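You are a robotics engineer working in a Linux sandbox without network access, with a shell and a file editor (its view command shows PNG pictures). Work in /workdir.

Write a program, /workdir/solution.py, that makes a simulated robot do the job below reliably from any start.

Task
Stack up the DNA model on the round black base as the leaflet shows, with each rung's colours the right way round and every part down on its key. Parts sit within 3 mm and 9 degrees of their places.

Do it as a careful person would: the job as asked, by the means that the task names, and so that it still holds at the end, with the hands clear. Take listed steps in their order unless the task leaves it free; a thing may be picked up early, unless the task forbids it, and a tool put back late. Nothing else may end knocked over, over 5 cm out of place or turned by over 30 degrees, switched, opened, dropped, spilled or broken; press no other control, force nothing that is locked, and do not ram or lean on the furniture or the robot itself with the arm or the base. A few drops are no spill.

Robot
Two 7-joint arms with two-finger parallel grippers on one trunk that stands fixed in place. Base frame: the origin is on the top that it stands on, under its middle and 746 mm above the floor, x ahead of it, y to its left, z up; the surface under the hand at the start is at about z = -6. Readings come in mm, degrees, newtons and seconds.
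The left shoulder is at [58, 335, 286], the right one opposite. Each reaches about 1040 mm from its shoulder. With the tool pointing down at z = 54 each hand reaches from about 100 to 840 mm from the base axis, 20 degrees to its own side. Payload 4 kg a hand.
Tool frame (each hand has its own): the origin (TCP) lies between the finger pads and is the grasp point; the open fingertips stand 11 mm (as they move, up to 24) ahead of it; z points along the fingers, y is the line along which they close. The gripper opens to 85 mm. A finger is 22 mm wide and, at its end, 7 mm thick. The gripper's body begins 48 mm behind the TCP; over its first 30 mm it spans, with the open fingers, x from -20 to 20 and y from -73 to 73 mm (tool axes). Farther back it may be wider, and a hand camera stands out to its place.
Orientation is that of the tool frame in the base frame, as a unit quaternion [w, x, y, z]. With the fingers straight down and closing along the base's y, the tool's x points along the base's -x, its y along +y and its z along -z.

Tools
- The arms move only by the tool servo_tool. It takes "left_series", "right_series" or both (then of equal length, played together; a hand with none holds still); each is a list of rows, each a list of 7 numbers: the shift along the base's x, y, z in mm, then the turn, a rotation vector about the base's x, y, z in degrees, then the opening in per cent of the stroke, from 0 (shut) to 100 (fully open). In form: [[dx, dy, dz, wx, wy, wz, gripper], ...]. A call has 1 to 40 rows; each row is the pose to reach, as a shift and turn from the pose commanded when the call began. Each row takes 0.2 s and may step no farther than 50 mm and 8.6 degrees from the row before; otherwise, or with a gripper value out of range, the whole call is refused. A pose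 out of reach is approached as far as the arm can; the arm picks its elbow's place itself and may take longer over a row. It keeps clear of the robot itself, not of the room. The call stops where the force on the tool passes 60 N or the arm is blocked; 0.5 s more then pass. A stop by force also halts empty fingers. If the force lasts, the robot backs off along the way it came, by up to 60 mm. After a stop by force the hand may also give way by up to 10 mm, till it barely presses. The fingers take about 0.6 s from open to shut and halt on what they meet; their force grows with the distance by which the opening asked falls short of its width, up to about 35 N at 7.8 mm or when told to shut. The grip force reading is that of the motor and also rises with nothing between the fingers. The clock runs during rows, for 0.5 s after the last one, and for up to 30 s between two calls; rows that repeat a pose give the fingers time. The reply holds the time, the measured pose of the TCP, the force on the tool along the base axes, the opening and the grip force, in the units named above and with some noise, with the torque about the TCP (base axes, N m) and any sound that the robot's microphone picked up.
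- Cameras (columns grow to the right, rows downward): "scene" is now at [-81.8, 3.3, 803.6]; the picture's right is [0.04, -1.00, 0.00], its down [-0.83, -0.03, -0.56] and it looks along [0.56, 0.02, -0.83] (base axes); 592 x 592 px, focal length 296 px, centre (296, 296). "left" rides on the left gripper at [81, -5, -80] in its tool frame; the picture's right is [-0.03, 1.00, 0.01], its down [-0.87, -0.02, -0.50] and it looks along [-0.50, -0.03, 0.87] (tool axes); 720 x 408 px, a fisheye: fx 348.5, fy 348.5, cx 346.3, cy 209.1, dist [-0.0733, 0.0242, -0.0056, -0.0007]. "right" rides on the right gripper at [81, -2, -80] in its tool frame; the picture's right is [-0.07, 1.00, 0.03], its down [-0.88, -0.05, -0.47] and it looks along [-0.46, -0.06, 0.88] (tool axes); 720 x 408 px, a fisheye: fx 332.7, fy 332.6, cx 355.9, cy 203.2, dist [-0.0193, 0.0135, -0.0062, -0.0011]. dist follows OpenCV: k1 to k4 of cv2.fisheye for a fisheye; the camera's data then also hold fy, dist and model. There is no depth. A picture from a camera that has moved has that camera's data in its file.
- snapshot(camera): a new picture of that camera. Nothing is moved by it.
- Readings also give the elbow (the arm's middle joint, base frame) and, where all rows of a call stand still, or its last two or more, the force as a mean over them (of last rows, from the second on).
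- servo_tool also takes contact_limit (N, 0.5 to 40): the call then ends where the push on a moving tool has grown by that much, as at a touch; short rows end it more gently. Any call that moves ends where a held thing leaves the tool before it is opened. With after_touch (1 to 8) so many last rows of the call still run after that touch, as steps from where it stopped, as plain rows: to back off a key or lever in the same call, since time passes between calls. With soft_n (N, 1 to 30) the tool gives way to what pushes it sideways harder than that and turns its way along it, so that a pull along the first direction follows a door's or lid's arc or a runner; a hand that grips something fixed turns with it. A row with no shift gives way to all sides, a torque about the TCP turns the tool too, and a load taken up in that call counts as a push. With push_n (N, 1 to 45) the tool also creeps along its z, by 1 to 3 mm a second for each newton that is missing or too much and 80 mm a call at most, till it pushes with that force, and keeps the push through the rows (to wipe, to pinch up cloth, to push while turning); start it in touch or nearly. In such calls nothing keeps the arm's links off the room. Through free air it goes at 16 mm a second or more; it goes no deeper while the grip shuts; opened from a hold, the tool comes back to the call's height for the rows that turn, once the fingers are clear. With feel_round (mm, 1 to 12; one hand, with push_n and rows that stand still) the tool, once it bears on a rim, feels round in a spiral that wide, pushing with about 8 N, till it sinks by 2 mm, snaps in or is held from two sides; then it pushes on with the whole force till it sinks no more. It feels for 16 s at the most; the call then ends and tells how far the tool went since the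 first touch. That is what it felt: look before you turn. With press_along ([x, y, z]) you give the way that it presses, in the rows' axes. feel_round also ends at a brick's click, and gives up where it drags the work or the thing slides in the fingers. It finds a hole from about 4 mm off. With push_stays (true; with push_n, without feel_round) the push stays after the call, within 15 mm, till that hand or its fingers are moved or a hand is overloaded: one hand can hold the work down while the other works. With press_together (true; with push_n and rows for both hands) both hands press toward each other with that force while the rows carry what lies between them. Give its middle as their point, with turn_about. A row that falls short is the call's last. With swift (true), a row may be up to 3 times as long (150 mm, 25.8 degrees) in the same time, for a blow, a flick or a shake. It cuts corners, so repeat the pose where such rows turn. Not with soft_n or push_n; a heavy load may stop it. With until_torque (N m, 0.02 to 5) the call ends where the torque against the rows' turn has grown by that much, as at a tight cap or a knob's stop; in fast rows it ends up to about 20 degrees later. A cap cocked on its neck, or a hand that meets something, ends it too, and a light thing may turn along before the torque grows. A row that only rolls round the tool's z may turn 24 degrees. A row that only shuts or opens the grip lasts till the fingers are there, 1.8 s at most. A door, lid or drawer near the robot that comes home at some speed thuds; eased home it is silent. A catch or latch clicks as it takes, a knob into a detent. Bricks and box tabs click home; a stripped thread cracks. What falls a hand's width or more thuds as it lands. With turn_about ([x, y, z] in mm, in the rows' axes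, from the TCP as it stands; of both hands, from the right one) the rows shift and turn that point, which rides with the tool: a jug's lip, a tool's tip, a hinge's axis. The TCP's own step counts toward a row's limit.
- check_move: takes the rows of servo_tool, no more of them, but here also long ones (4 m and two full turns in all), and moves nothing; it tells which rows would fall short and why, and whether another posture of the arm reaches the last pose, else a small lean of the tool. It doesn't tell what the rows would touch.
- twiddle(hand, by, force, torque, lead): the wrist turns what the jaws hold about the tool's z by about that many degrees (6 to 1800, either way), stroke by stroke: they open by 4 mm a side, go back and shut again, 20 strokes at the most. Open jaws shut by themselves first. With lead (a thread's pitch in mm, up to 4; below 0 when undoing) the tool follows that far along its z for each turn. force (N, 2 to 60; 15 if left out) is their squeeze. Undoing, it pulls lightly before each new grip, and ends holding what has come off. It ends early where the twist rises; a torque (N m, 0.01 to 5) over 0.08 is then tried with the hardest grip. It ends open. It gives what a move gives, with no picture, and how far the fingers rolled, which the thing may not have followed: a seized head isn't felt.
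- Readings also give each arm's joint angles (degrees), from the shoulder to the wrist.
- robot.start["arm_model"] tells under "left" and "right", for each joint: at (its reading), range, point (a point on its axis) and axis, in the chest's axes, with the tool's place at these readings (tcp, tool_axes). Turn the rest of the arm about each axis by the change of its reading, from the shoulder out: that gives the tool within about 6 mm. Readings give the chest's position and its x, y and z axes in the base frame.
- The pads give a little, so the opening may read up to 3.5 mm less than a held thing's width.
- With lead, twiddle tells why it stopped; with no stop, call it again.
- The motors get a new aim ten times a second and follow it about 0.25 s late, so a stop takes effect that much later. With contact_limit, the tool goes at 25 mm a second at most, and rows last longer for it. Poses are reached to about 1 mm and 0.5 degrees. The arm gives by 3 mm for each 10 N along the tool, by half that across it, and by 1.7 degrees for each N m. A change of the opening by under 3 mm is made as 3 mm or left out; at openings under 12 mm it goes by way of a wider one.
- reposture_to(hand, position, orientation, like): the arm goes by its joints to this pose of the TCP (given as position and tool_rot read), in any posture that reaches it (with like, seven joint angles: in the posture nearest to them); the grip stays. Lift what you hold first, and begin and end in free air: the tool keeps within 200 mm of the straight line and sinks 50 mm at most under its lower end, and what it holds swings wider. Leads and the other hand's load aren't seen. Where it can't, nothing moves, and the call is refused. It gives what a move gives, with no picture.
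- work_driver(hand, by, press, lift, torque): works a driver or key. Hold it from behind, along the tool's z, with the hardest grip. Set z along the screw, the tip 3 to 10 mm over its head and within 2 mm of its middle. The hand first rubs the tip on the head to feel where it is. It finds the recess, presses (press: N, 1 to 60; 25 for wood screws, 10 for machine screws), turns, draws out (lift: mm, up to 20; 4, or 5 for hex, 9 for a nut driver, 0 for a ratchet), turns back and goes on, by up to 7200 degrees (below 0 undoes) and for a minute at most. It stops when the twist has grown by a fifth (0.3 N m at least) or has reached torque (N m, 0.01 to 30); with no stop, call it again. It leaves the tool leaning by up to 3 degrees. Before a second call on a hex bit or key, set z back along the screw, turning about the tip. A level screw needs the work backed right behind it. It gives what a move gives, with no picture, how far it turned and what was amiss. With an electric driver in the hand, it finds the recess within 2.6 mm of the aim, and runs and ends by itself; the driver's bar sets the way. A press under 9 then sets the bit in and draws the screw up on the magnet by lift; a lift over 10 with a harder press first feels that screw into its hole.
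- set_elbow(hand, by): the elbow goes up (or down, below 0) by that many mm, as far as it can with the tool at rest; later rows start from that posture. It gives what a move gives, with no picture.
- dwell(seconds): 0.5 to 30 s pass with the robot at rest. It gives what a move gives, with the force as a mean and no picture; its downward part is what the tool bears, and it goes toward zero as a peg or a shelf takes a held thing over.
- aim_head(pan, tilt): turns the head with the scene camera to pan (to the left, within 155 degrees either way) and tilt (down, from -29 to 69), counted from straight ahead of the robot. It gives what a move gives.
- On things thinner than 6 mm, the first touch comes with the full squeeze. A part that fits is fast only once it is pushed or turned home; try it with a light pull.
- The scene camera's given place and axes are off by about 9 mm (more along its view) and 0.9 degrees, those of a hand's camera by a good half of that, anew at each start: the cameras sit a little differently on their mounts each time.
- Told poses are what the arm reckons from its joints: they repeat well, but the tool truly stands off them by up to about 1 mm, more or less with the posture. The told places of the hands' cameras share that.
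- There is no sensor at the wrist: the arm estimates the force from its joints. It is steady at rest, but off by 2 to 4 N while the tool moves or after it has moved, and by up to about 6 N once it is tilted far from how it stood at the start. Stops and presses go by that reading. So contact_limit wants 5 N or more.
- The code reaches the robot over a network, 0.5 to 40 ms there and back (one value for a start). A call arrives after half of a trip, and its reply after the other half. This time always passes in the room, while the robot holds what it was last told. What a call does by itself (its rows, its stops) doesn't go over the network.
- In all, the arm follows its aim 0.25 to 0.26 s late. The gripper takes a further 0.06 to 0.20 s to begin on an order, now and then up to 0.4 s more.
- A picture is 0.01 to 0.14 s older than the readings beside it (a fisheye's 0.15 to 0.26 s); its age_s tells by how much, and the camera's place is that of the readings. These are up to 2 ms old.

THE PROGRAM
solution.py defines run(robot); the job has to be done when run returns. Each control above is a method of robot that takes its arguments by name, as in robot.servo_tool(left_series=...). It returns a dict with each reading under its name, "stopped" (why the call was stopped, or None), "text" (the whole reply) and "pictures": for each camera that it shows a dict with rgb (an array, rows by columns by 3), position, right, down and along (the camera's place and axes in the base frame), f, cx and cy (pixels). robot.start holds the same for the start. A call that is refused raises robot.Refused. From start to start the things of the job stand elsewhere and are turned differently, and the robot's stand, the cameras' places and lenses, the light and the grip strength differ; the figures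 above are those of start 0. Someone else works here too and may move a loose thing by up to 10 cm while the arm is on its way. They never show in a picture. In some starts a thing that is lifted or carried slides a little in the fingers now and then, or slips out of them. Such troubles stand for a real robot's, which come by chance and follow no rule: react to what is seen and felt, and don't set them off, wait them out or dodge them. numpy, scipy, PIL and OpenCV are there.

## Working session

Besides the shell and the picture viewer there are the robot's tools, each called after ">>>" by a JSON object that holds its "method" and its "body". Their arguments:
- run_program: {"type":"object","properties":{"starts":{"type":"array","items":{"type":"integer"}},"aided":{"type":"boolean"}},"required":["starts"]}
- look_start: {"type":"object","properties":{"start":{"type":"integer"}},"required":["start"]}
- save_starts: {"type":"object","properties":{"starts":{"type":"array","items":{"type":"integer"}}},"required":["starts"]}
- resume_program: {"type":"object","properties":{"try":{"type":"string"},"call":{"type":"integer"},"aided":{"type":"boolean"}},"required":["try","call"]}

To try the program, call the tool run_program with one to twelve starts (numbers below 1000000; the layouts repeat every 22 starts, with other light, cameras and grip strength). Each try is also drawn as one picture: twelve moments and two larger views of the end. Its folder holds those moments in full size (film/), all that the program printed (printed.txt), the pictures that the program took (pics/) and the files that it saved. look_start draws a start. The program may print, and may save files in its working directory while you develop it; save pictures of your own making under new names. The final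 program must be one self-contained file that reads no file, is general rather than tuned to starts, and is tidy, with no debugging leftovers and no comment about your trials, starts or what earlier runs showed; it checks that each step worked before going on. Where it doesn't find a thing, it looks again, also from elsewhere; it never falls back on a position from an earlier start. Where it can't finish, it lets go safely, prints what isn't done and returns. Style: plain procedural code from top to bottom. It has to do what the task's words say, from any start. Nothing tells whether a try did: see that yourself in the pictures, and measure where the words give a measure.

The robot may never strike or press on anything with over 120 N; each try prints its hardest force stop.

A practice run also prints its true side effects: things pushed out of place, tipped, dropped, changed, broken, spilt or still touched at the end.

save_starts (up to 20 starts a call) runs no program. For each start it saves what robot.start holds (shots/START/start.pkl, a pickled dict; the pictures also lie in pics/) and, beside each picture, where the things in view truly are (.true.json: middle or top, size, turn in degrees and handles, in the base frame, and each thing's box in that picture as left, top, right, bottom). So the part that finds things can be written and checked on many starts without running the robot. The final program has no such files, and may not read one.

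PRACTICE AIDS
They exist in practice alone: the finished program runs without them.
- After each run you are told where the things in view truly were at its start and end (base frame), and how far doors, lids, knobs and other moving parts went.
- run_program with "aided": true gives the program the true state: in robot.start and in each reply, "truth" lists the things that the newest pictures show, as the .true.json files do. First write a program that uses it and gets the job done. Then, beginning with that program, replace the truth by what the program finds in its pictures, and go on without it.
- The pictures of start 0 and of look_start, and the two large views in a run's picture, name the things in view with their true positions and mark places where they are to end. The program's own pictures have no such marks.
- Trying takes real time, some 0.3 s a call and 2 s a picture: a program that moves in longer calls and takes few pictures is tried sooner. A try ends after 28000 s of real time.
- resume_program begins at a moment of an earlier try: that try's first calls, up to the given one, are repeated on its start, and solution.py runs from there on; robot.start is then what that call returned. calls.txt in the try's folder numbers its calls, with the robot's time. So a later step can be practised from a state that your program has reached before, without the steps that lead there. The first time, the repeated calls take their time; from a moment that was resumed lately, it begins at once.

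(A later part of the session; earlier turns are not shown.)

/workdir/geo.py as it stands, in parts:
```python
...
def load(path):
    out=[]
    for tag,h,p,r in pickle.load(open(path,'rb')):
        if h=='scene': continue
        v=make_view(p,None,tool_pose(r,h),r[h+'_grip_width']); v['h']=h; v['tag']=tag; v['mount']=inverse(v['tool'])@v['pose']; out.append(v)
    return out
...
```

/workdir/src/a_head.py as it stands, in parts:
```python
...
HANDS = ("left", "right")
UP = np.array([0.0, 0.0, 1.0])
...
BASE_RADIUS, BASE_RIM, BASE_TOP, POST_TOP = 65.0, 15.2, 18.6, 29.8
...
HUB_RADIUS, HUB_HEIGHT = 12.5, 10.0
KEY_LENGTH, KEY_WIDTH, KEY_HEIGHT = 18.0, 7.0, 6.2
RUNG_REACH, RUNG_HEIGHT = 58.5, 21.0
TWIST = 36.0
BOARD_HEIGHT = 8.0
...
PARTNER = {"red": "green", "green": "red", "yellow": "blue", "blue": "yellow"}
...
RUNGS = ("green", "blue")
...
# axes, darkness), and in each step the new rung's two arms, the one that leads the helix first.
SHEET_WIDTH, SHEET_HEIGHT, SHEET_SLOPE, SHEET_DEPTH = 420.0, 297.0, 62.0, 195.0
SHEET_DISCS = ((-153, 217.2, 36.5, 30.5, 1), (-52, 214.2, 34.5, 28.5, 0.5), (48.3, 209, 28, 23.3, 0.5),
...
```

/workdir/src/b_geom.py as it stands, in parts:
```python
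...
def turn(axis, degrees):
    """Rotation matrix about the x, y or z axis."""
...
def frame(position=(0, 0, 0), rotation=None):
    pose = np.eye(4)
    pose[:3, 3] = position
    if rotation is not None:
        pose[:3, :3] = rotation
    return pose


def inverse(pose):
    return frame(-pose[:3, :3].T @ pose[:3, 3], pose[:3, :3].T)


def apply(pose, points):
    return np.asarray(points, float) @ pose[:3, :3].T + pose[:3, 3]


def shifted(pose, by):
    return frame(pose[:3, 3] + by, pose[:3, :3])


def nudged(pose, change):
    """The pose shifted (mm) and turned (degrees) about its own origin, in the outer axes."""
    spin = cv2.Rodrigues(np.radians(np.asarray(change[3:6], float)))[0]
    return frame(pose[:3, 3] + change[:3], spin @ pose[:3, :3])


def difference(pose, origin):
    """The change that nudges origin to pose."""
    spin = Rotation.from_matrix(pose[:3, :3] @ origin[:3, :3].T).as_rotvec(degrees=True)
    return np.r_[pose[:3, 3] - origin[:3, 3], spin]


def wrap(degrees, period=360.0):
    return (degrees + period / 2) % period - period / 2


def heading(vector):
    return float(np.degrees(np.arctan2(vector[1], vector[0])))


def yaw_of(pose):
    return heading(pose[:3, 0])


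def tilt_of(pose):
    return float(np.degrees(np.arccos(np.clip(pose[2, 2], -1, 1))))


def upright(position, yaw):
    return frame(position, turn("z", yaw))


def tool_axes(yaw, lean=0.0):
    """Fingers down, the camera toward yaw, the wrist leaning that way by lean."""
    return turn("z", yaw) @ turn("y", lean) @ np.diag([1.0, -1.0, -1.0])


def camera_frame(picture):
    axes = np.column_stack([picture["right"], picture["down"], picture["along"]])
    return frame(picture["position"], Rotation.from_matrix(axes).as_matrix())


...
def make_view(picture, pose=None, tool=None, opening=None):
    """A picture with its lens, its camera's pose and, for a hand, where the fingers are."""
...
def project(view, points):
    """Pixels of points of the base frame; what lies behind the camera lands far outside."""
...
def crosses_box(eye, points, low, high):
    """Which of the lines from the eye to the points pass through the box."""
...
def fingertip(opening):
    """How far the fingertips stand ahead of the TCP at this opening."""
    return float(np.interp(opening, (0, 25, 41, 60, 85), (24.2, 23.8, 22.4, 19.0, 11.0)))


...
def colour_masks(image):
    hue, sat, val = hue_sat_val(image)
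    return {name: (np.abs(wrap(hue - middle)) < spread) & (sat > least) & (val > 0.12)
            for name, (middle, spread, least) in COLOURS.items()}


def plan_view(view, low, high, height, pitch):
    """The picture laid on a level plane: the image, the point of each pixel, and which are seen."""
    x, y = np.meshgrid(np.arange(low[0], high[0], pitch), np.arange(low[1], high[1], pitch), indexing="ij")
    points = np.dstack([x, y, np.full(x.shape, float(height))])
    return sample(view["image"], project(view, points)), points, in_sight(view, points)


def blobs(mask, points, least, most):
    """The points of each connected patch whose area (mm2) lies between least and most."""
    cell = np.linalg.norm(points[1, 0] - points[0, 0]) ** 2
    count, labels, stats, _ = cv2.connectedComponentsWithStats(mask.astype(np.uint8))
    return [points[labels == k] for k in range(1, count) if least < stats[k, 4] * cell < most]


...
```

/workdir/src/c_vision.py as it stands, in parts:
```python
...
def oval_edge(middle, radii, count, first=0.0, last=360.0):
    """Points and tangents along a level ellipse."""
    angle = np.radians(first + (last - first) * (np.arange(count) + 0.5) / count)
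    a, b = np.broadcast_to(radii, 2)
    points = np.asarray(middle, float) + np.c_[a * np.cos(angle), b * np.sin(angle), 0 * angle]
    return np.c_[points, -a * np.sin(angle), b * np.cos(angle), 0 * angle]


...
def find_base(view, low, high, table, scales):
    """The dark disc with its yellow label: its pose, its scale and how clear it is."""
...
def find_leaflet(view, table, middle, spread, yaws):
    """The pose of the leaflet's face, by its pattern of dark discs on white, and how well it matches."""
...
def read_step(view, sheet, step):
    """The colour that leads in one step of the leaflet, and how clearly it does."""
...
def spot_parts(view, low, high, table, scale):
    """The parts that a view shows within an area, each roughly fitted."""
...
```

```bash
cd /workdir; python3 - <<'E'
s=open('src/a_head.py').read()
s=s[:s.index('SHEET_WIDTH')]+'''SHEET_WIDTH, SHEET_HEIGHT, SHEET_SLOPE, SHEET_DEPTH = 420.0, 298.0, 60.0, 195.0
SHEET_DISCS = ((-151.5, 215.5, 36.6, 30.0, 1.0), (-51.3, 213.6, 34.9, 28.7, 0.5), (49.4, 208.2, 28.2, 22.8, 0.5),
               (150.4, 204.8, 23.9, 19.1, 0.5), (-151.5, 115.9, 22.0, 17.9, 0.5), (-50.9, 115.6, 21.8, 17.8, 0.5),
               (49.9, 116.2, 22.6, 18.3, 0.5), (150.9, 113.5, 19.3, 15.6, 0.5), (-153.8, 25.5, 17.1, 14.4, 0.5),
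               (-26.0, 29.8, 23.4, 18.6, 1.0), (125.7, 44.8, 34.4, 34.1, 0.8))
SHEET_ARMS = (((-36.3, 231.1), (-66.8, 240.1)), ((62.3, 233.7), (36.6, 228.9)), ((158.6, 236.4), (143.6, 223.1)),
              ((-151.0, 151.2), (-152.5, 132.7)), ((-57.9, 153.4), (-44.7, 139.4)), ((39.4, 154.7), (59.7, 148.7)),
              ((141.7, 145.4), (159.5, 148.9)), ((-159.1, 54.6), (-148.1, 64.3)))

# The arms, and a hand as balls in its tool frame (x, y, z, radius), the fingertips first.
SHOULDER = {"left": np.array([58.0, 335.0, 286.0]), "right": np.array([58.0, -335.0, 286.0])}
UPPER_ARM, FOREARM, WRIST_TO_TCP = 421.0, 314.0, 310.0
NEAREST_WRIST, FARTHEST_WRIST = 251.0, 712.0
HAND_BALLS = np.array([(0, 24, 10, 14), (0, -24, 10, 14), (0, 32, -18, 20), (0, -32, -18, 20),
                       (0, 42, -42, 23), (0, -42, -42, 23), (0, 44, -68, 25), (0, -44, -68, 25),
                       (0, 0, -100, 46), (0, 0, -160, 48), (0, 0, -230, 48), (0, 0, -310, 55),
                       (90, 0, -95, 32), (58, 25, -160, 30), (58, -25, -160, 30), (-58, 0, -135, 32)], float)
STROKE = 85.0
# The part of the table that is searched: least and greatest x and y.
TABLE_AREA = ((70.0, -560.0), (640.0, 660.0))
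'''
open('src/a_head.py','w').write(s)
E
cat > src/d_motion.py <<'E'


# ---------------------------------------------------------------- moving the arms

def tool_pose(job, hand):
    w, x, y, z = job["reading"][hand + "_tool_rot"]
    return frame(job["reading"][hand + "_position"], Rotation.from_quat([x, y, z, w]).as_matrix())


def grip_width(job, hand):
    return job["reading"][hand + "_grip_width"]


def look(job, hand):
    """A new view from a hand's camera."""
    tool = tool_pose(job, hand)
    picture = job["robot"].snapshot(camera=hand)["pictures"][hand]
    return make_view(picture, tool @ job["mount"][hand], tool, grip_width(job, hand))


def wrist_offset(hand, tool):
    return tool[:3, 3] - WRIST_TO_TCP * tool[:3, 2] - SHOULDER[hand]


def split_turn(hand, tool):
    """The tool's turn as a lean from straight down (a rotation vector), the heading of the arm,
    and the roll of the wrist, which is zero with the camera on the side away from the shoulder."""
    axis = np.array([tool[1, 2], -tool[0, 2], 0.0])
    size = np.linalg.norm(axis)
    lean = axis / max(size, 1e-9) * np.arctan2(size, -tool[2, 2])
    outward = heading(wrist_offset(hand, tool))
    return lean, outward, wrap(heading(cv2.Rodrigues(-lean)[0] @ tool[:3, 0]) - outward)


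def part_balls(kind, pose, scale):
    """A part as balls: rows of x, y, z, radius."""
    balls = [(0, 0, 8, 13)]
    if kind != "spacer":
        for side in (-1, 1):
            balls += [(side * x, 0, 5, 7.5) for x in (18, 26, 34, 43, 52)] + [(side * 49, side * 17, 15, 8)]
    balls = np.array(balls, float) * scale
    return np.c_[apply(pose, balls[:, :3]), balls[:, 3]]


def hand_balls(job, tool, load=None):
    balls = HAND_BALLS
    if load is not None:
        balls = np.vstack([balls, part_balls(load["kind"], load["pose"], job["scale"])])
    return np.c_[apply(tool, balls[:, :3]), balls[:, 3]]


def stack_height(job, level):
    """The highest point of the model with so many parts on it."""
    return job["table"] + (POST_TOP + HUB_HEIGHT * level + (11 if level % 2 else KEY_HEIGHT)) * job["scale"]


def rise_needed(job, balls, margin, level=None):
    """For each ball, how far it must rise to be clear of the model and of the leaflet."""
    radius, scale = balls[:, 3] + margin, job["scale"]
    rise = np.full(len(balls), -np.inf)
    away = np.linalg.norm(balls[:, :2] - job["middle"], axis=1)
    for reach, top in ((BASE_RADIUS * scale, job["table"] + BASE_TOP * scale),
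                       (RUNG_REACH * scale, stack_height(job, job["level"] if level is None else level))):
        room = radius ** 2 - np.maximum(away - reach, 0) ** 2
        rise = np.where(room > 0, np.maximum(rise, top + np.sqrt(np.abs(room)) - balls[:, 2]), rise)
    local = apply(inverse(upright(job["sheet"][:3, 3], yaw_of(job["sheet"]))), balls[:, :3])
    slope = np.radians(SHEET_SLOPE)
    over = (np.abs(local[:, 0]) < SHEET_WIDTH / 2 + radius) & (local[:, 1] < SHEET_DEPTH + radius)
    face = np.minimum(local[:, 1] * np.tan(slope) + radius / np.cos(slope), SHEET_HEIGHT * np.sin(slope) + 5 + radius)
    return np.where(over, np.maximum(rise, face - local[:, 2]), rise)


def raised(job, hand, tool, load=None):
    """The pose, raised till the hand and its load are well clear and the elbow can fold to it."""
    balls = hand_balls(job, tool, load)
    clutter = job["table"] + BOARD_HEIGHT + RUNG_HEIGHT * job["scale"] + 8
    wrist = wrist_offset(hand, tool)
    room = (NEAREST_WRIST + 6) ** 2 - wrist[:2] @ wrist[:2]
    rise = max(0, rise_needed(job, balls, 12).max(), (clutter + balls[:, 3] - balls[:, 2]).max(),
               np.sqrt(room) - wrist[2] if room > 0 else 0)
    return shifted(tool, rise * UP)


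def route(job, hand, start, goal, load=None):
    """Poses from start to goal that pass over everything and roll the wrist the way it can go."""
    lean0, outward0, roll0 = split_turn(hand, start)
    lean1, outward1, roll1 = split_turn(hand, goal)
    yaw0, yaw1 = outward0 + roll0, outward1 + roll1
    count = int(max(np.linalg.norm(goal[:3, 3] - start[:3, 3]) / 30,
                    np.hypot(yaw1 - yaw0, np.degrees(np.linalg.norm(lean1 - lean0))) / 7)) + 1
    poses = []
    for share in np.linspace(0, 1, count + 1):
        axes = cv2.Rodrigues(lean0 + share * (lean1 - lean0))[0] @ tool_axes(yaw0 + share * (yaw1 - yaw0))
        poses.append(raised(job, hand, frame(start[:3, 3] + share * (goal[:3, 3] - start[:3, 3]), axes), load))
    plain = np.linspace(start[2, 3], goal[2, 3], count + 1)
    heights = np.array([pose[2, 3] for pose in poses])
    lifted = np.pad(np.where(heights > plain + 0.01, heights, -np.inf), 1, constant_values=-np.inf)
    heights = np.max([heights, lifted[:-2], lifted[2:]], axis=0)
    heights = np.minimum(np.maximum.accumulate(heights), np.maximum.accumulate(heights[::-1])[::-1])
    return [shifted(pose, (height - pose[2, 3]) * UP) for pose, height in zip(poses, heights)] + [goal]


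def steps_through(start, poses, step):
    """The poses, with more between them so that none is over step mm or 8 degrees from the last."""
    fine = []
    for pose in poses:
        change = difference(pose, start)
        count = int(np.ceil(max(np.linalg.norm(change[:3]) / step, np.linalg.norm(change[3:]) / 8) - 1e-6))
        fine += [nudged(start, change * k / count) for k in range(1, count + 1)]
        start = pose
    return fine or [start]


def rows_to(job, hand, poses):
    grip = float(np.clip(100 * job["opening"][hand] / STROKE, 0, 100))
    return [[*map(float, difference(pose, job["aim"][hand])), grip] for pose in poses]


def play(job, hand, poses, **options):
    """One servo call through the poses. Tells whether the hand got to the last one unhindered."""
    job["reading"] = job["robot"].servo_tool(**{hand + "_series": rows_to(job, hand, poses)}, **options)
    tool = tool_pose(job, hand)
    miss = difference(tool, poses[-1])
    arrived = not job["reading"]["stopped"] and np.linalg.norm(miss[:3]) < 4 and np.linalg.norm(miss[3:]) < 2
    job["aim"][hand] = nudged(poses[-1], 0.2 * miss) if arrived else tool
    if not arrived and not options: print("   !", hand, miss.round(1), job["reading"]["stopped"], job["reading"][hand + "_joint angles"])  #DBG
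    return arrived


def raise_elbow(job, hand):
    """Brings an elbow that has swung sideways back up, away from the walls."""
    wrist = wrist_offset(hand, tool_pose(job, hand))
    axis = wrist / np.linalg.norm(wrist)
    elbow = np.array(job["reading"][hand + "_elbow"]) - SHOULDER[hand]
    pivot = axis * (elbow @ axis)
    highest = pivot[2] + np.linalg.norm(elbow - pivot) * np.hypot(axis[0], axis[1])
    outward = elbow[1] * np.sign(SHOULDER[hand][1])
    if highest - elbow[2] > (8 if outward > 60 else 70):
        job["reading"] = job["robot"].set_elbow(hand=hand, by=float(highest - elbow[2]))
        print("   elbow", hand, elbow.round(), round(highest), "->", job["reading"][hand + "_elbow"], job["reading"][hand + "_joint angles"])  #DBG


def follow(job, hand, poses, step=45.0):
    """Moves through the poses in short calls, minding the elbow. Tells whether it arrived."""
    fine = steps_through(job["aim"][hand], poses, step)
    for first in range(0, len(fine), 12):
        if not play(job, hand, fine[first:first + 12]):
            return False
        if step > 20:
            raise_elbow(job, hand)
    return True


def travel(job, hand, goal):
    """Takes the hand, with what it holds, to the goal while the other one is parked."""
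    for other in HANDS:
        if other != hand:
            park(job, other)
    job["parked"].discard(hand)
    for _ in range(3):
        if follow(job, hand, route(job, hand, job["aim"][hand], goal, job["load"])):
            return True
        if job["load"] is not None and not still_holding(job, hand):
            return False
        raise_elbow(job, hand)
    return False


def can_follow(job, hand, stations, load=None):
    """Asks the robot whether the hand could travel through these poses."""
    poses, last = [], job["aim"][hand]
    for station in stations:
        poses += route(job, hand, last, station, load)[-2::-5][::-1] + [station]
        last = station
    reply = job["robot"].check_move(**{hand + "_series": rows_to(job, hand, poses[:40])})
    if "fall short" in reply["text"]: print("   check", len(poses), reply["text"][:170])  #DBG
    return "fall short" not in reply["text"]


def set_opening(job, hand, opening):
    job["opening"][hand] = opening
    play(job, hand, [job["aim"][hand]] * 2)


def still_holding(job, hand):
    return grip_width(job, hand) > 2.5


def park(job, hand):
    """Lifts an arm out of the other one's way, with its elbow up and its wrist in mid range."""
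    if hand in job["parked"]:
        return
    goal = frame(SHOULDER[hand] + (450, 0, 320), tool_axes(0, -30))
    follow(job, hand, route(job, hand, job["aim"][hand], goal))
    joints = np.array(job["reading"][hand + "_joint angles"])
    if np.abs(joints[[0, 2, 4, 6]]).max() > 60 or np.abs(difference(job["aim"][hand], goal)).max() > 10:
        x, y, z, w = Rotation.from_matrix(goal[:3, :3]).as_quat()
        job["reading"] = job["robot"].reposture_to(hand=hand, position=goal[:3, 3].tolist(), like=[0, 8, 0, 48, 0, 94, 0],
                                                   orientation=[float(part) for part in (w, x, y, z)])
        job["aim"][hand] = tool_pose(job, hand)
        print("   reposture", hand, joints, job["reading"][hand + "_joint angles"], job["reading"]["stopped"])  #DBG
    job["parked"].add(hand)


def feel_toward(job, hand, goal, step, limit):
    """Goes slowly toward the goal till the push has grown by limit. Tells whether it touched."""
    start = job["aim"][hand]
    way = goal[:3, 3] - start[:3, 3]
    play(job, hand, steps_through(start, [goal], max(step, np.linalg.norm(way) / 39)), contact_limit=limit)
    if not job["reading"]["stopped"]:
        return False
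    share = (tool_pose(job, hand)[:3, 3] - start[:3, 3]) @ way / (way @ way)
    job["aim"][hand] = shifted(start, share * way)
    return True


def viewpoint(job, hand, target, distance, yaw, lean):
    """The tool's pose for the camera to look at the target from that far."""
    axes = tool_axes(yaw, lean)
    return raised(job, hand, frame(target - axes @ apply(job["mount"][hand], (0, 0, distance)), axes))
E
cat > src/e_survey.py <<'E'


# ---------------------------------------------------------------- getting to know the table

def new_job(robot):
    """What the program knows; the room is filled in as it is seen."""
    job = {"robot": robot, "reading": robot.start, "aim": {}, "opening": {}, "mount": {}, "parked": set(),
           "table": -6.0, "scale": 1.0, "middle": None, "sheet": None, "base": {}, "boards": [],
           "order": [], "parts": [], "level": 0, "load": None}
    for hand in HANDS:
        job["aim"][hand], job["opening"][hand] = tool_pose(job, hand), STROKE
        job["mount"][hand] = inverse(job["aim"][hand]) @ camera_frame(robot.start["pictures"][hand])
    return job


def overview(job, picture):
    """Finds the base and the leaflet in a picture of the head's. Tells whether both were clear."""
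    view = make_view(picture)
    base, scale, roundness = find_base(view, *TABLE_AREA, job["table"], np.arange(0.88, 1.15, 0.03))
    sheet, match = find_leaflet(view, job["table"], (520, 30), 300, np.arange(-135, -44, 4.0))
    sheet, share = fit("leaflet", [view], sheet, 1.0, (20, 20, 2, 1, 1, 5), (4, 3, 2))
    job.update(middle=base[:2, 3], scale=scale, sheet=sheet)
    return roundness > 0.55 and match > 0.6 and share > 0.6


def clear_the_view(job):
    """Parks both arms and looks the table over with the head."""
    overview(job, job["robot"].start["pictures"]["scene"])
    for hand in HANDS:
        high = shifted(job["aim"][hand], max(0, 370 - job["aim"][hand][2, 3]) * UP)
        follow(job, hand, [high, frame((420, 0.75 * SHOULDER[hand][1], 420), high[:3, :3])])
        unroll = np.sign(job["reading"][hand + "_joint angles"][6]) * (1 if hand == "left" else -1)
        follow(job, hand, [nudged(job["aim"][hand], (0, 0, 0, 0, 0, 80 * unroll))])
        park(job, hand)
    for pan, tilt in ((0, 62), (12, 55), (-12, 55), (0, 69)):
        job["reading"] = job["robot"].aim_head(pan=pan, tilt=tilt)
        if overview(job, job["robot"].snapshot(camera="scene")["pictures"]["scene"]):
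            return True
    return False


def sight_base(job, view):
    """The base's pose as one view shows it, or None."""
    guess, _, _ = find_base(view, job["middle"] - 190, job["middle"] + 190, job["table"],
                            job["scale"] * np.arange(0.88, 1.13, 0.03))
    pose, share = fit("base", [view], guess, job["scale"], (20, 20, 20, 3, 3, 10), (16, 12, 8, 5, 3, 2, 1.5))
    print("   base", pose[:3, 3].round(1), round(yaw_of(pose), 1), round(share, 2))  #DBG
    return pose if share > 0.6 else None


def solve_mount(job, hand, sightings):
    """The camera's mount, the base's pose and the scale that agree best with all sightings."""
    marks = np.vstack([oval_edge((0, 0, BASE_TOP), 50, 4)[:, :3], POST_TOP * UP])
    pixels = [project(view, apply(pose, marks * job["scale"])) for view, pose in sightings]

    def errors(x):
        points = apply(upright(x[6:9], x[9]), marks * x[10])
        mount = nudged(job["mount"][hand], x)
        misses = [project(dict(view, pose=view["tool"] @ mount), points) - seen
                  for (view, _), seen in zip(sightings, pixels)]
        return np.r_[np.ravel(misses), x[:3] / 4, x[3:6] / 0.5]

    last = sightings[-1][1]
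    x = least_squares(errors, np.r_[np.zeros(6), last[:3, 3], yaw_of(last), job["scale"]], loss="soft_l1").x
    worst = np.abs(errors(x)[:-6]).max()
    print("   mount", hand, x.round(2), x[10].round(4), worst.round(2))  #DBG
    return nudged(job["mount"][hand], x), upright(x[6:9], x[9]), x[10], worst


def calibrate(job, hand):
    """Finds how the camera sits on the hand by viewing the base from all round, and ties its
    heights to the fingertips by touching the key. Tells whether the measurements agreed."""
    sightings = []
    job["opening"][hand] = STROKE
    for roll, lean, distance in ((0, 0, 230), (-50, 18, 170), (-85, 0, 150), (-40, -18, 190), (0, 0, 145),
                                 (40, 22, 160), (90, 0, 150), (85, -18, 190)):
        target = np.r_[job["middle"], job["table"] + BASE_TOP]
        yaw = heading(target - SHOULDER[hand]) + roll * np.sign(SHOULDER[hand][1])
        travel(job, hand, viewpoint(job, hand, target, distance, yaw, lean))
        view = look(job, hand)
        pose = sight_base(job, view)
        if pose is not None:
            sightings.append((view, pose))
            job["middle"] = pose[:2, 3]
    if len(sightings) < 6:
        return False
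    mount, base, scale, worst = solve_mount(job, hand, sightings)
    if worst > 4:
        return False
    key = apply(base, (POST_TOP + KEY_HEIGHT) * scale * UP)
    outward = turn("z", heading(key - SHOULDER[hand]))[:, 0]
    lean = np.clip(np.degrees((NEAREST_WRIST - np.linalg.norm((key - SHOULDER[hand])[:2])) / WRIST_TO_TCP), 0, 20)
    axes = tool_axes(heading(outward), lean)
    brink = np.abs(outward @ base[:3, :2]) @ (KEY_LENGTH / 2 - 1.3, KEY_WIDTH / 2 - 1.3)
    touch = frame(key + min(lean, 1) * brink * outward - fingertip(0) * axes[:, 2], axes)
    job["opening"][hand] = 0.0
    travel(job, hand, shifted(touch, 8 * UP))
    touched = feel_toward(job, hand, shifted(touch, -8 * UP), 0.5, 5)
    error = tool_pose(job, hand)[2, 3] - touch[2, 3]
    follow(job, hand, [shifted(touch, 30 * UP)])
    print("   touch", touched, round(error, 2), round(lean, 1))  #DBG
    if not touched or abs(error) > 5:
        return False
    job["scale"] = (scale + job["scale"]) / 2 if job["base"] else scale
    job["mount"][hand], job["base"][hand] = shifted(mount, -error * UP), shifted(base, error * UP)
    job["middle"], job["table"] = base[:2, 3], base[2, 3] + error
    return True


def read_leaflet(job):
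    """Reads which colour leads in each step, from as many places as it takes to be sure."""
    votes = [dict.fromkeys(PARTNER, 0.0) for _ in SHEET_ARMS]
    for hand in sorted(HANDS, key=lambda hand: -abs(SHOULDER[hand][1] - job["sheet"][1, 3])):
        job["opening"][hand] = STROKE
        for x, y, distance in ((-100, 180, 250), (100, 180, 250), (0, 200, 230), (-150, 120, 200)):
            target = apply(job["sheet"], (x, y, 0))
            facing = viewpoint(job, hand, target, distance, yaw_of(job["sheet"]) - 90, 25)
            roll = split_turn(hand, facing)[2]
            camera = nudged(facing @ job["mount"][hand], (0, 0, 0, 0, 0, np.clip(roll, -130, 130) - roll))
            travel(job, hand, raised(job, hand, camera @ inverse(job["mount"][hand])))
            view = look(job, hand)
            sheet, _ = find_leaflet(view, job["table"] + 4, job["sheet"][:2, 3], 125,
                                    yaw_of(job["sheet"]) + np.arange(-20, 21, 4.0))
            sheet, share = fit("leaflet", [view], sheet, 1.0, (20, 20, 10, 2, 2, 5), (12, 8, 5, 3, 2))
            print("   sheet", sheet[:3, 3].round(), round(share, 2), [(c, round(float(q), 2)) for c, q in (read_step(view, sheet, k) for k in range(8))])  #DBG
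            if share < 0.5:
                continue
            job["sheet"] = sheet
            for step, vote in enumerate(votes):
                colour, clarity = read_step(view, sheet, step)
                if colour:
                    vote[colour] += clarity
            if all(2 * max(vote.values()) - sum(vote.values()) > 0.15 for vote in votes):
                return [max(vote, key=vote.get) for vote in votes]
    return None


def building_order(leads):
    """The kind of each part from the bottom up, with its turn against the base."""
    order = []
    for step, colour in enumerate(leads):
        order.append((colour, TWIST * step) if colour in RUNGS else (PARTNER[colour], TWIST * step + 180))
        order.append(("spacer", TWIST * (step + 1)))
    return order[:-1]


def find_boards(job, views):
    """The outlines of the wooden boards."""
    wood, total = 0.0, 1e-9
    for view in views:
        image, points, seen = plan_view(view, *TABLE_AREA, job["table"] + BOARD_HEIGHT, 1.5)
        weight = seen * (300 / np.linalg.norm(points - view["pose"][:3, 3], axis=2)) ** 6
        wood, total = wood + weight * colour_masks(image)["wood"], total + weight
    mask = cv2.morphologyEx((wood > 0.4 * total).astype(np.uint8), cv2.MORPH_OPEN, np.ones((11, 11), np.uint8))
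    mask = cv2.morphologyEx(mask, cv2.MORPH_CLOSE, np.ones((21, 21), np.uint8))
    return [cv2.boxPoints(cv2.minAreaRect(patch[:, :2].astype(np.float32))) for patch in blobs(mask, points, 15000, 1e5)]


def board_depth(job, point):
    """How far a point lies inside a board's outline; below zero it is over the bare table."""
    return max([cv2.pointPolygonTest(board, (float(point[0]), float(point[1])), True) for board in job["boards"]],
               default=-100.0)


def survey(job, attempt=0):
    """Maps the loose parts with both hands' cameras; each attempt looks from other places."""
    x, yaw, height = ((370, 0, 200), (310, 60, 190), (430, -35, 230))[attempt % 3]
    views, groups = [], []
    for hand in sorted(HANDS, key=lambda hand: hand in job["parked"]):
        side = np.sign(SHOULDER[hand][1])
        job["opening"][hand] = STROKE
        for offset in (90, 230, 370):
            pose = frame((x, job["middle"][1] + side * offset, job["table"] + height), tool_axes(-side * yaw, -12))
            travel(job, hand, raised(job, hand, pose))
            views.append(look(job, hand))
    for view in views:
        eye = view["pose"][:2, 3]
        low, high = np.maximum(eye - (420, 300), TABLE_AREA[0]), np.minimum(eye + (420, 300), TABLE_AREA[1])
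        for part in loose_parts(job, view, low, high):
            group = next((group for group in groups if same_part(group[0][0], part, 14)), None)
            if group is None:
                groups.append([(part, view)])
            else:
                group.append((part, view))
    job["parts"] = []
    for group in groups:
        part = max((part for part, _ in group), key=lambda part: part["share"])
        part["pose"], _ = fit(part["kind"], [view for _, view in group], part["pose"], job["scale"],
                              (8, 8, 4, 3, 3, 10), (5, 3, 2, 1.5))
        job["parts"].append(part)
        print("   part", part["kind"], part["pose"][:3, 3].round(1), round(yaw_of(part["pose"])), round(tilt_of(part["pose"])), [round(p["share"], 2) for p, _ in group])  #DBG
    if len(job["boards"]) < 2:
        job["boards"] = find_boards(job, views)


def loose_parts(job, view, low, high):
    """The parts in a view, without what is only the model's outline against the table."""
    eye = view["pose"][:3, 3]
    half = (RUNG_REACH if job["level"] else HUB_RADIUS) * job["scale"] * 0.8
    box = np.r_[job["middle"] - half, job["table"] + 22], np.r_[job["middle"] + half, stack_height(job, job["level"])]
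    return [part for part in spot_parts(view, low, high, job["table"], job["scale"])
            if not crosses_box(eye, apply(part["pose"], HUB_HEIGHT * UP), *box)]


def same_part(first, second, within):
    return first["kind"] == second["kind"] and np.linalg.norm(first["pose"][:2, 3] - second["pose"][:2, 3]) < within


def parts_missing(job):
    needed = [kind for kind, _ in job["order"][job["level"]:]]
    found = [part["kind"] for part in job["parts"]]
    return any(found.count(kind) < needed.count(kind) for kind in set(needed))
E
cat > dev/front.py <<'E'
def run(robot):
    job = new_job(robot); JOB.append(job)
    print(clear_the_view(job), job["middle"], job["scale"])
    for hand in HANDS:
        print(calibrate(job, hand))
    leads = read_leaflet(job); print(leads)
    job["order"] = building_order(leads)
    survey(job)
    print([b.round().tolist() for b in job["boards"]])
    for part in [p for p in job["parts"] if p["kind"] == "spacer"]:
        c = part["pose"][:3, 3]
        hand = max(HANDS, key=lambda h: np.linalg.norm(SHOULDER[h] - c))
        if abs(c[1]) > 230: continue
        job["opening"][hand] = 36
        for dy in (-45, 0):
            ax = tool_axes(heading(c - SHOULDER[hand]) * 0.3)
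            travel(job, hand, raised(job, hand, frame(c + 65 * UP + dy * np.sign(c[1]) * -ax[:, 1], ax))); look(job, hand)
    print("END", len(job["parts"]), parts_missing(job), leads == "green yellow blue red red yellow green blue".split())
E
cat > dev/log.py <<'E'


JOB = []
inner_run = run
def run(robot):
    import pickle, sys, copy
    log = []
    class Proxy:
        def __getattr__(self, name):
            thing = getattr(robot, name)
            if name in ('start', 'Refused'): return thing
            def call(**kw):
                r = thing(**kw); CALLS[0] += 1
                if name == 'snapshot':
                    job = JOB[0]; h = kw['camera']; p = {k: v for k, v in r['pictures'][h].items() if k != 'rgb'}
                    f = sys._getframe(1); tag = []
                    while f and len(tag) < 4: tag.append(f.f_code.co_name); f = f.f_back
                    log.append((CALLS[0], tag, h, p, copy.deepcopy({k: v for k, v in job.items() if k != 'robot' and k != 'reading'}), {k: v for k, v in job['reading'].items() if k not in ('text', 'pictures', 'truth')}, r.get('truth')))
                elif name != 'check_move':
                    odd = [l for l in r['text'].split('\n') if not l.startswith(('time_s', 'left_', 'right_', 'chest', 'head', 'left joints', 'right joints'))]
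                    odd = [l[:200] for l in odd if 'as much as was asked' not in l]
                    if odd: print('   @%d %s' % (CALLS[0], name), odd)
                return r
            return call
    try: inner_run(Proxy())
    finally:
        pickle.dump(log, open('log.pkl', 'wb'))
        print(' ' * 2600 + '.')
CALLS = [0]
E
cat src/[a-e]_*.py dev/front.py dev/log.py > solution.py
```

```text
(no output)
```

>>> {"method": "run_program", "body": {"starts": [1,17], "aided": true}}

```text
start 1: the program ran to its end; ended at 191 s after 122 calls; force stops 0; side effects: none; picture: runs/007_start1/film.png
truly, at the start (base frame, mm): green and red rung middle [306.0, 275.0, 9.0], turned -14.0 degrees; helix spacer middle [148.0, -88.0, 7.0], turned 154.0 degrees; yellow and blue rung middle [282.0, -213.0, 9.0], turned -11.0 degrees; helix spacer middle [364.0, -259.0, 0.0], turned 27.0 degrees; yellow and blue rung middle [280.0, 221.0, 9.0], turned 169.0 degrees; helix spacer middle [177.0, -345.0, 0.0], turned 119.0 degrees; green and red rung middle [298.0, 149.0, 9.0], turned -166.0 degrees; helix spacer middle [176.0, -185.0, 7.0], turned 116.0 degrees; green and red rung middle [316.0, -348.0, 2.0], turned 26.0 degrees; helix spacer middle [184.0, 334.0, 7.0], turned 59.0 degrees; yellow and blue rung middle [273.0, -157.0, 9.0], turned -1.0 degrees; helix spacer middle [225.0, 337.0, 7.0], turned -176.0 degrees; green and red rung middle [276.0, -100.0, 9.0], turned 174.0 degrees; helix spacer middle [192.0, 235.0, 7.0], turned 171.0 degrees; yellow and blue rung middle [351.0, 381.0, 2.0], turned 150.0 degrees; helix leaflet middle [507.0, -62.0, 124.0], turned -92.0 degrees
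truly, at the end (base frame, mm): green and red rung middle [306.0, 275.0, 9.0], turned -14.0 degrees; helix spacer middle [148.0, -88.0, 7.0], turned 154.0 degrees; yellow and blue rung middle [282.0, -213.0, 9.0], turned -11.0 degrees; helix spacer middle [364.0, -259.0, 0.0], turned 27.0 degrees; yellow and blue rung middle [280.0, 221.0, 9.0], turned 169.0 degrees; helix spacer middle [177.0, -345.0, 0.0], turned 119.0 degrees; green and red rung middle [298.0, 149.0, 9.0], turned -166.0 degrees; helix spacer middle [176.0, -185.0, 7.0], turned 116.0 degrees; green and red rung middle [316.0, -348.0, 2.0], turned 26.0 degrees; helix spacer middle [184.0, 334.0, 7.0], turned 59.0 degrees; yellow and blue rung middle [273.0, -157.0, 9.0], turned -1.0 degrees; helix spacer middle [225.0, 337.0, 7.0], turned -176.0 degrees; green and red rung middle [276.0, -100.0, 9.0], turned 174.0 degrees; helix spacer middle [192.0, 235.0, 7.0], turned 171.0 degrees; yellow and blue rung middle [351.0, 381.0, 2.0], turned 150.0 degrees; helix base middle [262.0, 23.0, 9.0], turned -119.0 degrees
                                                                                                                                                                                                                                                                                                                                                                                                                                                                                                                                                                                                                                                                                                                                                                                                                                                                                                                                                                                                                                                                                                                                                                                                                                                                                                                                                  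                                                                                                                                                                                                                                                                                                                                                                                                                                                                                                                                                                                                                                                                                                                                                                                                                                                                                                                                                                                                                                                                                                                                                                                                                                                .

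start 17: the program ran to its end; ended at 131 s after 84 calls; force stops 0; side effects: none; picture: runs/007_start17/film.png
truly, at the start (base frame, mm): green and red rung middle [327.0, 391.0, 11.0], turned 1.0 degrees; helix spacer middle [204.0, 25.0, 9.0], turned -167.0 degrees; yellow and blue rung middle [345.0, 276.0, 11.0], turned -161.0 degrees; helix spacer middle [189.0, -24.0, 9.0], turned -41.0 degrees; yellow and blue rung middle [330.0, 329.0, 11.0], turned -158.0 degrees; helix spacer middle [149.0, -118.0, 9.0], turned 62.0 degrees; green and red rung middle [283.0, -59.0, 11.0], turned -19.0 degrees; helix spacer middle [151.0, -245.0, 0.0], turned -109.0 degrees; green and red rung middle [266.0, -125.0, 11.0], turned -173.0 degrees; helix spacer middle [186.0, 444.0, 9.0], turned -23.0 degrees; yellow and blue rung middle [243.0, -187.0, 11.0], turned -1.0 degrees; helix spacer middle [191.0, 366.0, 9.0], turned -88.0 degrees; green and red rung middle [303.0, 11.0, 11.0], turned -16.0 degrees; helix spacer middle [225.0, 327.0, 9.0], turned -125.0 degrees; yellow and blue rung middle [403.0, 480.0, 3.0], turned -81.0 degrees; helix leaflet middle [584.0, 144.0, 124.0], turned -104.0 degrees
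truly, at the end (base frame, mm): green and red rung middle [327.0, 391.0, 11.0], turned 1.0 degrees; helix spacer middle [204.0, 25.0, 9.0], turned -167.0 degrees; yellow and blue rung middle [345.0, 276.0, 11.0], turned -161.0 degrees; helix spacer middle [189.0, -24.0, 9.0], turned -41.0 degrees; yellow and blue rung middle [330.0, 329.0, 11.0], turned -158.0 degrees; helix spacer middle [149.0, -118.0, 9.0], turned 62.0 degrees; green and red rung middle [283.0, -59.0, 11.0], turned -19.0 degrees; helix spacer middle [151.0, -245.0, 0.0], turned -109.0 degrees; green and red rung middle [266.0, -125.0, 11.0], turned -173.0 degrees; helix spacer middle [186.0, 444.0, 9.0], turned -23.0 degrees; yellow and blue rung middle [243.0, -187.0, 11.0], turned -1.0 degrees; helix spacer middle [191.0, 366.0, 9.0], turned -88.0 degrees; green and red rung middle [303.0, 11.0, 11.0], turned -16.0 degrees; helix spacer middle [225.0, 327.0, 9.0], turned -125.0 degrees; yellow and blue rung middle [403.0, 480.0, 3.0], turned -81.0 degrees; helix base middle [261.0, 122.0, 11.0], turned -152.0 degrees
                                                                                                                                                                                                                                                                                                                                                                                                                                                                                                                                                                                                                                                                                                                                                                                                                                                                                                                                                                                                                                                                                                                                                                                                                                                                                                                                          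                                                                                                                                                                                                                                                                                                                                                                                                                                                                                                                                                                                                                                                                                                                                                                                                                                                                                                                                                                                                                                                                                                                                                                                                                                                        .
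```

```bash
cd /workdir; for D in $(ls -d runs/*|tail -2); do echo $D; cut -c1-230 $D/printed.txt; done
```

```text
runs/007_start1
   elbow left [182. 155. 345.] 416 -> [135.1, 381.1, 697.2] [136.8, -13.2, 111.6, 79.2, 12.3, 95.7, 156.5]
   reposture left [138.9  -3.6 139.6  55.    1.5  92.3   2. ] [135.3, -3.7, 135.5, 55.2, 2.0, 92.2, 1.5] None
True [258.  24.] 0.9700000000000001
   base [257.2  24.6 -10.9] -118.6 0.96
   base [259.9  28.3  -9.7] -118.7 0.91
   base [262.5  25.7 -10.7] -118.3 0.99
   base [258.9  25.4 -12. ] -118.5 1.0
   base [256.5  24.8 -11.4] -118.6 0.97
   base [254.8  22.9  -9.2] -118.4 0.96
   elbow left [ -59. -300.  293.] 365 -> [110.0, 117.0, 644.9] [78.3, 31.0, 24.5, 119.6, -22.5, 33.7, -70.0]
   base [257.   18.  -11.3] -118.5 0.93
   base [258.   19.2 -12.1] -118.6 0.99
   mount left [ 4.7600e+00 -1.8400e+00 -2.9600e+00 -1.2000e-01 -1.2000e-01  8.0000e-02
  2.6025e+02  2.2030e+01 -7.9100e+00 -1.1857e+02  9.7000e-01] 0.9702 2.16
   touch True 0.29 0.0
True
   base [259.6  27.5   5.8] -118.8 1.0
   base [256.4  28.5   2.6] -118.9 0.98
   base [256.6  23.5   4.4] -118.6 1.0
   base [257.7  21.3   5.5] -118.5 1.0
   base [260.3  27.1   4.3] -118.7 1.0
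   base [267.8  28.1   2.3] -119.1 0.92
   base [264.7  23.4   4.8] -118.7 0.98
   base [261.5  25.5   5.5] -118.6 1.0
   mount right [-2.6200e+00  2.8000e-01  8.7900e+00 -7.1000e-01  3.0000e-01 -1.0000e-01
  2.6074e+02  2.3080e+01 -9.1600e+00 -1.1862e+02  1.0000e+00] 0.9995 1.9
   touch True -0.32 0.0
True
   sheet [411. -61.  -1.] 0.91 [('green', 0.46), ('yellow', 0.54), ('blue', 0.52), ('red', 0.42), ('red', 0.46), ('yellow', 0.54), ('green', 0.47), ('blue', 0.43)]
['green', 'yellow', 'blue', 'red', 'red', 'yellow', 'green', 'blue']
   part blue [ 271.5 -158.    -0.9] 179 1 [0.99, 0.89]
   part blue [348.7 380.6 -10.4] -30 1 [0.89, 0.9]
   part green [ 274.5 -100.     0.3] 174 1 [0.97, 0.85, 0.92, 0.93]
   part green [296.4 147.5  -3. ] -166 1 [0.89, 0.97, 0.89]
   part spacer [188.6 233.9  -2.7] 0 2 [0.96, 0.97]
   part spacer [320.1 375.9 -12. ] 0 2 [0.4, 0.36, 0.45]
   part spacer [460.8 -61.4  -5.5] 0 1 [0.43]
   part green [304.4 274.   -4.6] -14 1 [0.82, 0.99]
   part spacer [181.9 332.7  -2.9] 0 0 [1.0, 0.98]
   part spacer [222.8 336.   -3.3] 0 1 [0.98, 0.97]
   part spacer [276.6 218.5  -6.9] 0 1 [0.87]
   part spacer [426.   52.3  -4.4] 0 1 [0.54]
   part spacer [236.1 126.1  -4.4] 0 1 [0.56]
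   part spacer [351.  381.4  -8.5] 0 3 [0.93]
   part spacer [430.1 122.1  -4.4] 0 1 [0.39]
   part blue [275.8 223.6  -2. ] -9 2 [0.9]
   part green [ 316.9 -348.9   -6.9] 26 0 [0.95]
   part spacer [ 363.2 -259.7   -6.5] 0 0 [0.95, 0.91, 0.93]
   part spacer [ 517.5 -135.5   -5.4] 0 1 [0.44]
   part spacer [ 572.4 -271.1   -4.5] 0 0 [0.53]
   part blue [ 277.6 -213.8   -3.9] 169 2 [0.93]
   part spacer [ 452.7 -200.8   -5. ] 0 0 [0.39]
   part spacer [280.2 -66.5  -4.2] 0 1 [0.39]
[[[156.0, 364.0], [159.0, 128.0], [359.0, 130.0], [356.0, 367.0]], [[166.0, -74.0], [169.0, -310.0], [335.0, -308.0], [332.0, -72.0]]]
END 23 False True
                                                                                                                                                                                                                                      
runs/007_start17
True [274. 122.] 1.06
   base [252.3 129.8 -26.8] -151.3 0.81
   base [262.7 130.3 -16.8] -152.2 0.9
   base [264.1 125.7 -17.6] -152.0 0.98
   base [261.8 124.5 -18.7] -152.0 1.0
   base [259.  126.6 -17.3] -151.9 0.92
   base [253.3 124.3 -15.4] -151.7 0.93
   base [257.  120.7 -17.9] -151.5 0.93
   base [259.4 122.3 -19.7] -152.0 0.98
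   mount left [ 1.0900e+00  1.8100e+00 -4.1500e+00  1.8000e-01  3.2000e-01  1.7000e-01
  2.6086e+02  1.2296e+02 -8.2100e+00 -1.5200e+02  1.0200e+00] 1.0227 2.76
   touch True 0.49 0.0
True
   base [257.6 123.3  -3.8] -151.9 0.98
   base [258.3 122.4  -5.3] -151.7 0.92
   base [260.1 120.6  -5. ] -151.9 1.0
   base [258.9 119.4  -4. ] -152.0 1.0
   base [258.3 121.7  -6.1] -152.2 0.97
   base [259.9 125.5  -5.5] -152.1 0.93
   base [260.8 126.2  -4.4] -152.1 0.94
   base [260.5 125.5  -4.7] -151.8 1.0
   mount right [ 3.4600e+00  1.4800e+00 -1.0800e+00 -2.9000e-01  6.0000e-02  5.0000e-02
  2.6076e+02  1.2294e+02 -1.1260e+01 -1.5199e+02  1.0700e+00] 1.0677 3.4
   touch True 2.12 0.0
True
   @56 servo_tool ['right hand out of reach, approached as far as the arm can: row 2 (row 2: joint 4 at its end (1 is at the shoulder); short by 9.0 mm and 2.0 degrees)']
   ! right [-25.  -11.7 -18.4   4.4   1.3  -8.3] None [59.8, 67.4, -14.3, 2.2, 36.4, 102.6, 103.4]
   @57 servo_tool ['right hand out of reach, approached as far as the arm can: row 1 (row 1: joint 4 at its end (1 is at the shoulder); short by 14.0 mm and 4.0 degrees)']
   ! right [-23.5 -12.  -17.7   4.    1.2  -7.2] None [59.9, 67.8, -14.2, 1.1, 36.6, 103.0, 105.0]
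   @58 servo_tool ['right hand out of reach, approached as far as the arm can: row 1 (row 1: joint 4 at its end (1 is at the shoulder); short by 14.0 mm and 3.0 degrees)']
   ! right [-21.2 -11.4 -16.2   4.    0.8  -6.4] None [59.7, 67.1, -14.2, 2.4, 36.5, 102.0, 105.4]
   sheet [487. 168.  -0.] 0.93 [('green', 0.52), (None, 0.0), ('blue', 0.51), ('red', 0.44), ('red', 0.5), ('yellow', 0.53), ('green', 0.48), ('blue', 0.42)]
   sheet [487. 169.   1.] 0.89 [('green', 0.52), ('yellow', 0.53), ('blue', 0.52), ('red', 0.37), ('red', 0.48), ('yellow', 0.51), ('green', 0.53), ('blue', 0.37)]
['green', 'yellow', 'blue', 'red', 'red', 'yellow', 'green', 'blue']
   part blue [349.4 273.9   4.9] 18 4 [0.87, 0.94]
   part green [281.8 -59.6   1.8] -20 1 [0.89, 0.87, 0.96]
   part green [301.   14.2  -1.2] -12 5 [0.75, 0.91, 0.84]
   part spacer [198.   24.   -4.6] 0 1 [0.94]
   part blue [ 239.7 -188.8   -0.9] 178 1 [0.82]
   part green [ 262.2 -125.1   -1.9] -172 3 [0.92]
   part blue [330.4 329.3  -4. ] 22 1 [0.97]
   part green [324.7 393.3  -7.6] 1 3 [0.96, 0.92]
   part spacer [221.4 329.4  -8.5] 0 3 [0.9, 0.95]
   part blue [402.6 481.6 -10.3] 99 1 [0.93, 0.67]
   part spacer [185.7 446.6  -3.4] 0 2 [0.93, 0.89]
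   part spacer [188.6 368.5  -6.8] 0 1 [0.86]
   part spacer [328.  331.3  -7.2] 0 3 [0.86]
   part spacer [343.4 277.7  -7. ] 0 2 [0.85]
   part spacer [285.8 230.8  -4. ] 0 2 [0.41]
[[[102.0, -186.0], [320.0, -229.0], [370.0, 27.0], [152.0, 70.0]], [[163.0, 458.0], [197.0, 218.0], [445.0, 253.0], [411.0, 494.0]]]
END 15 False True
                                                                                                                                                                                                                                      
```

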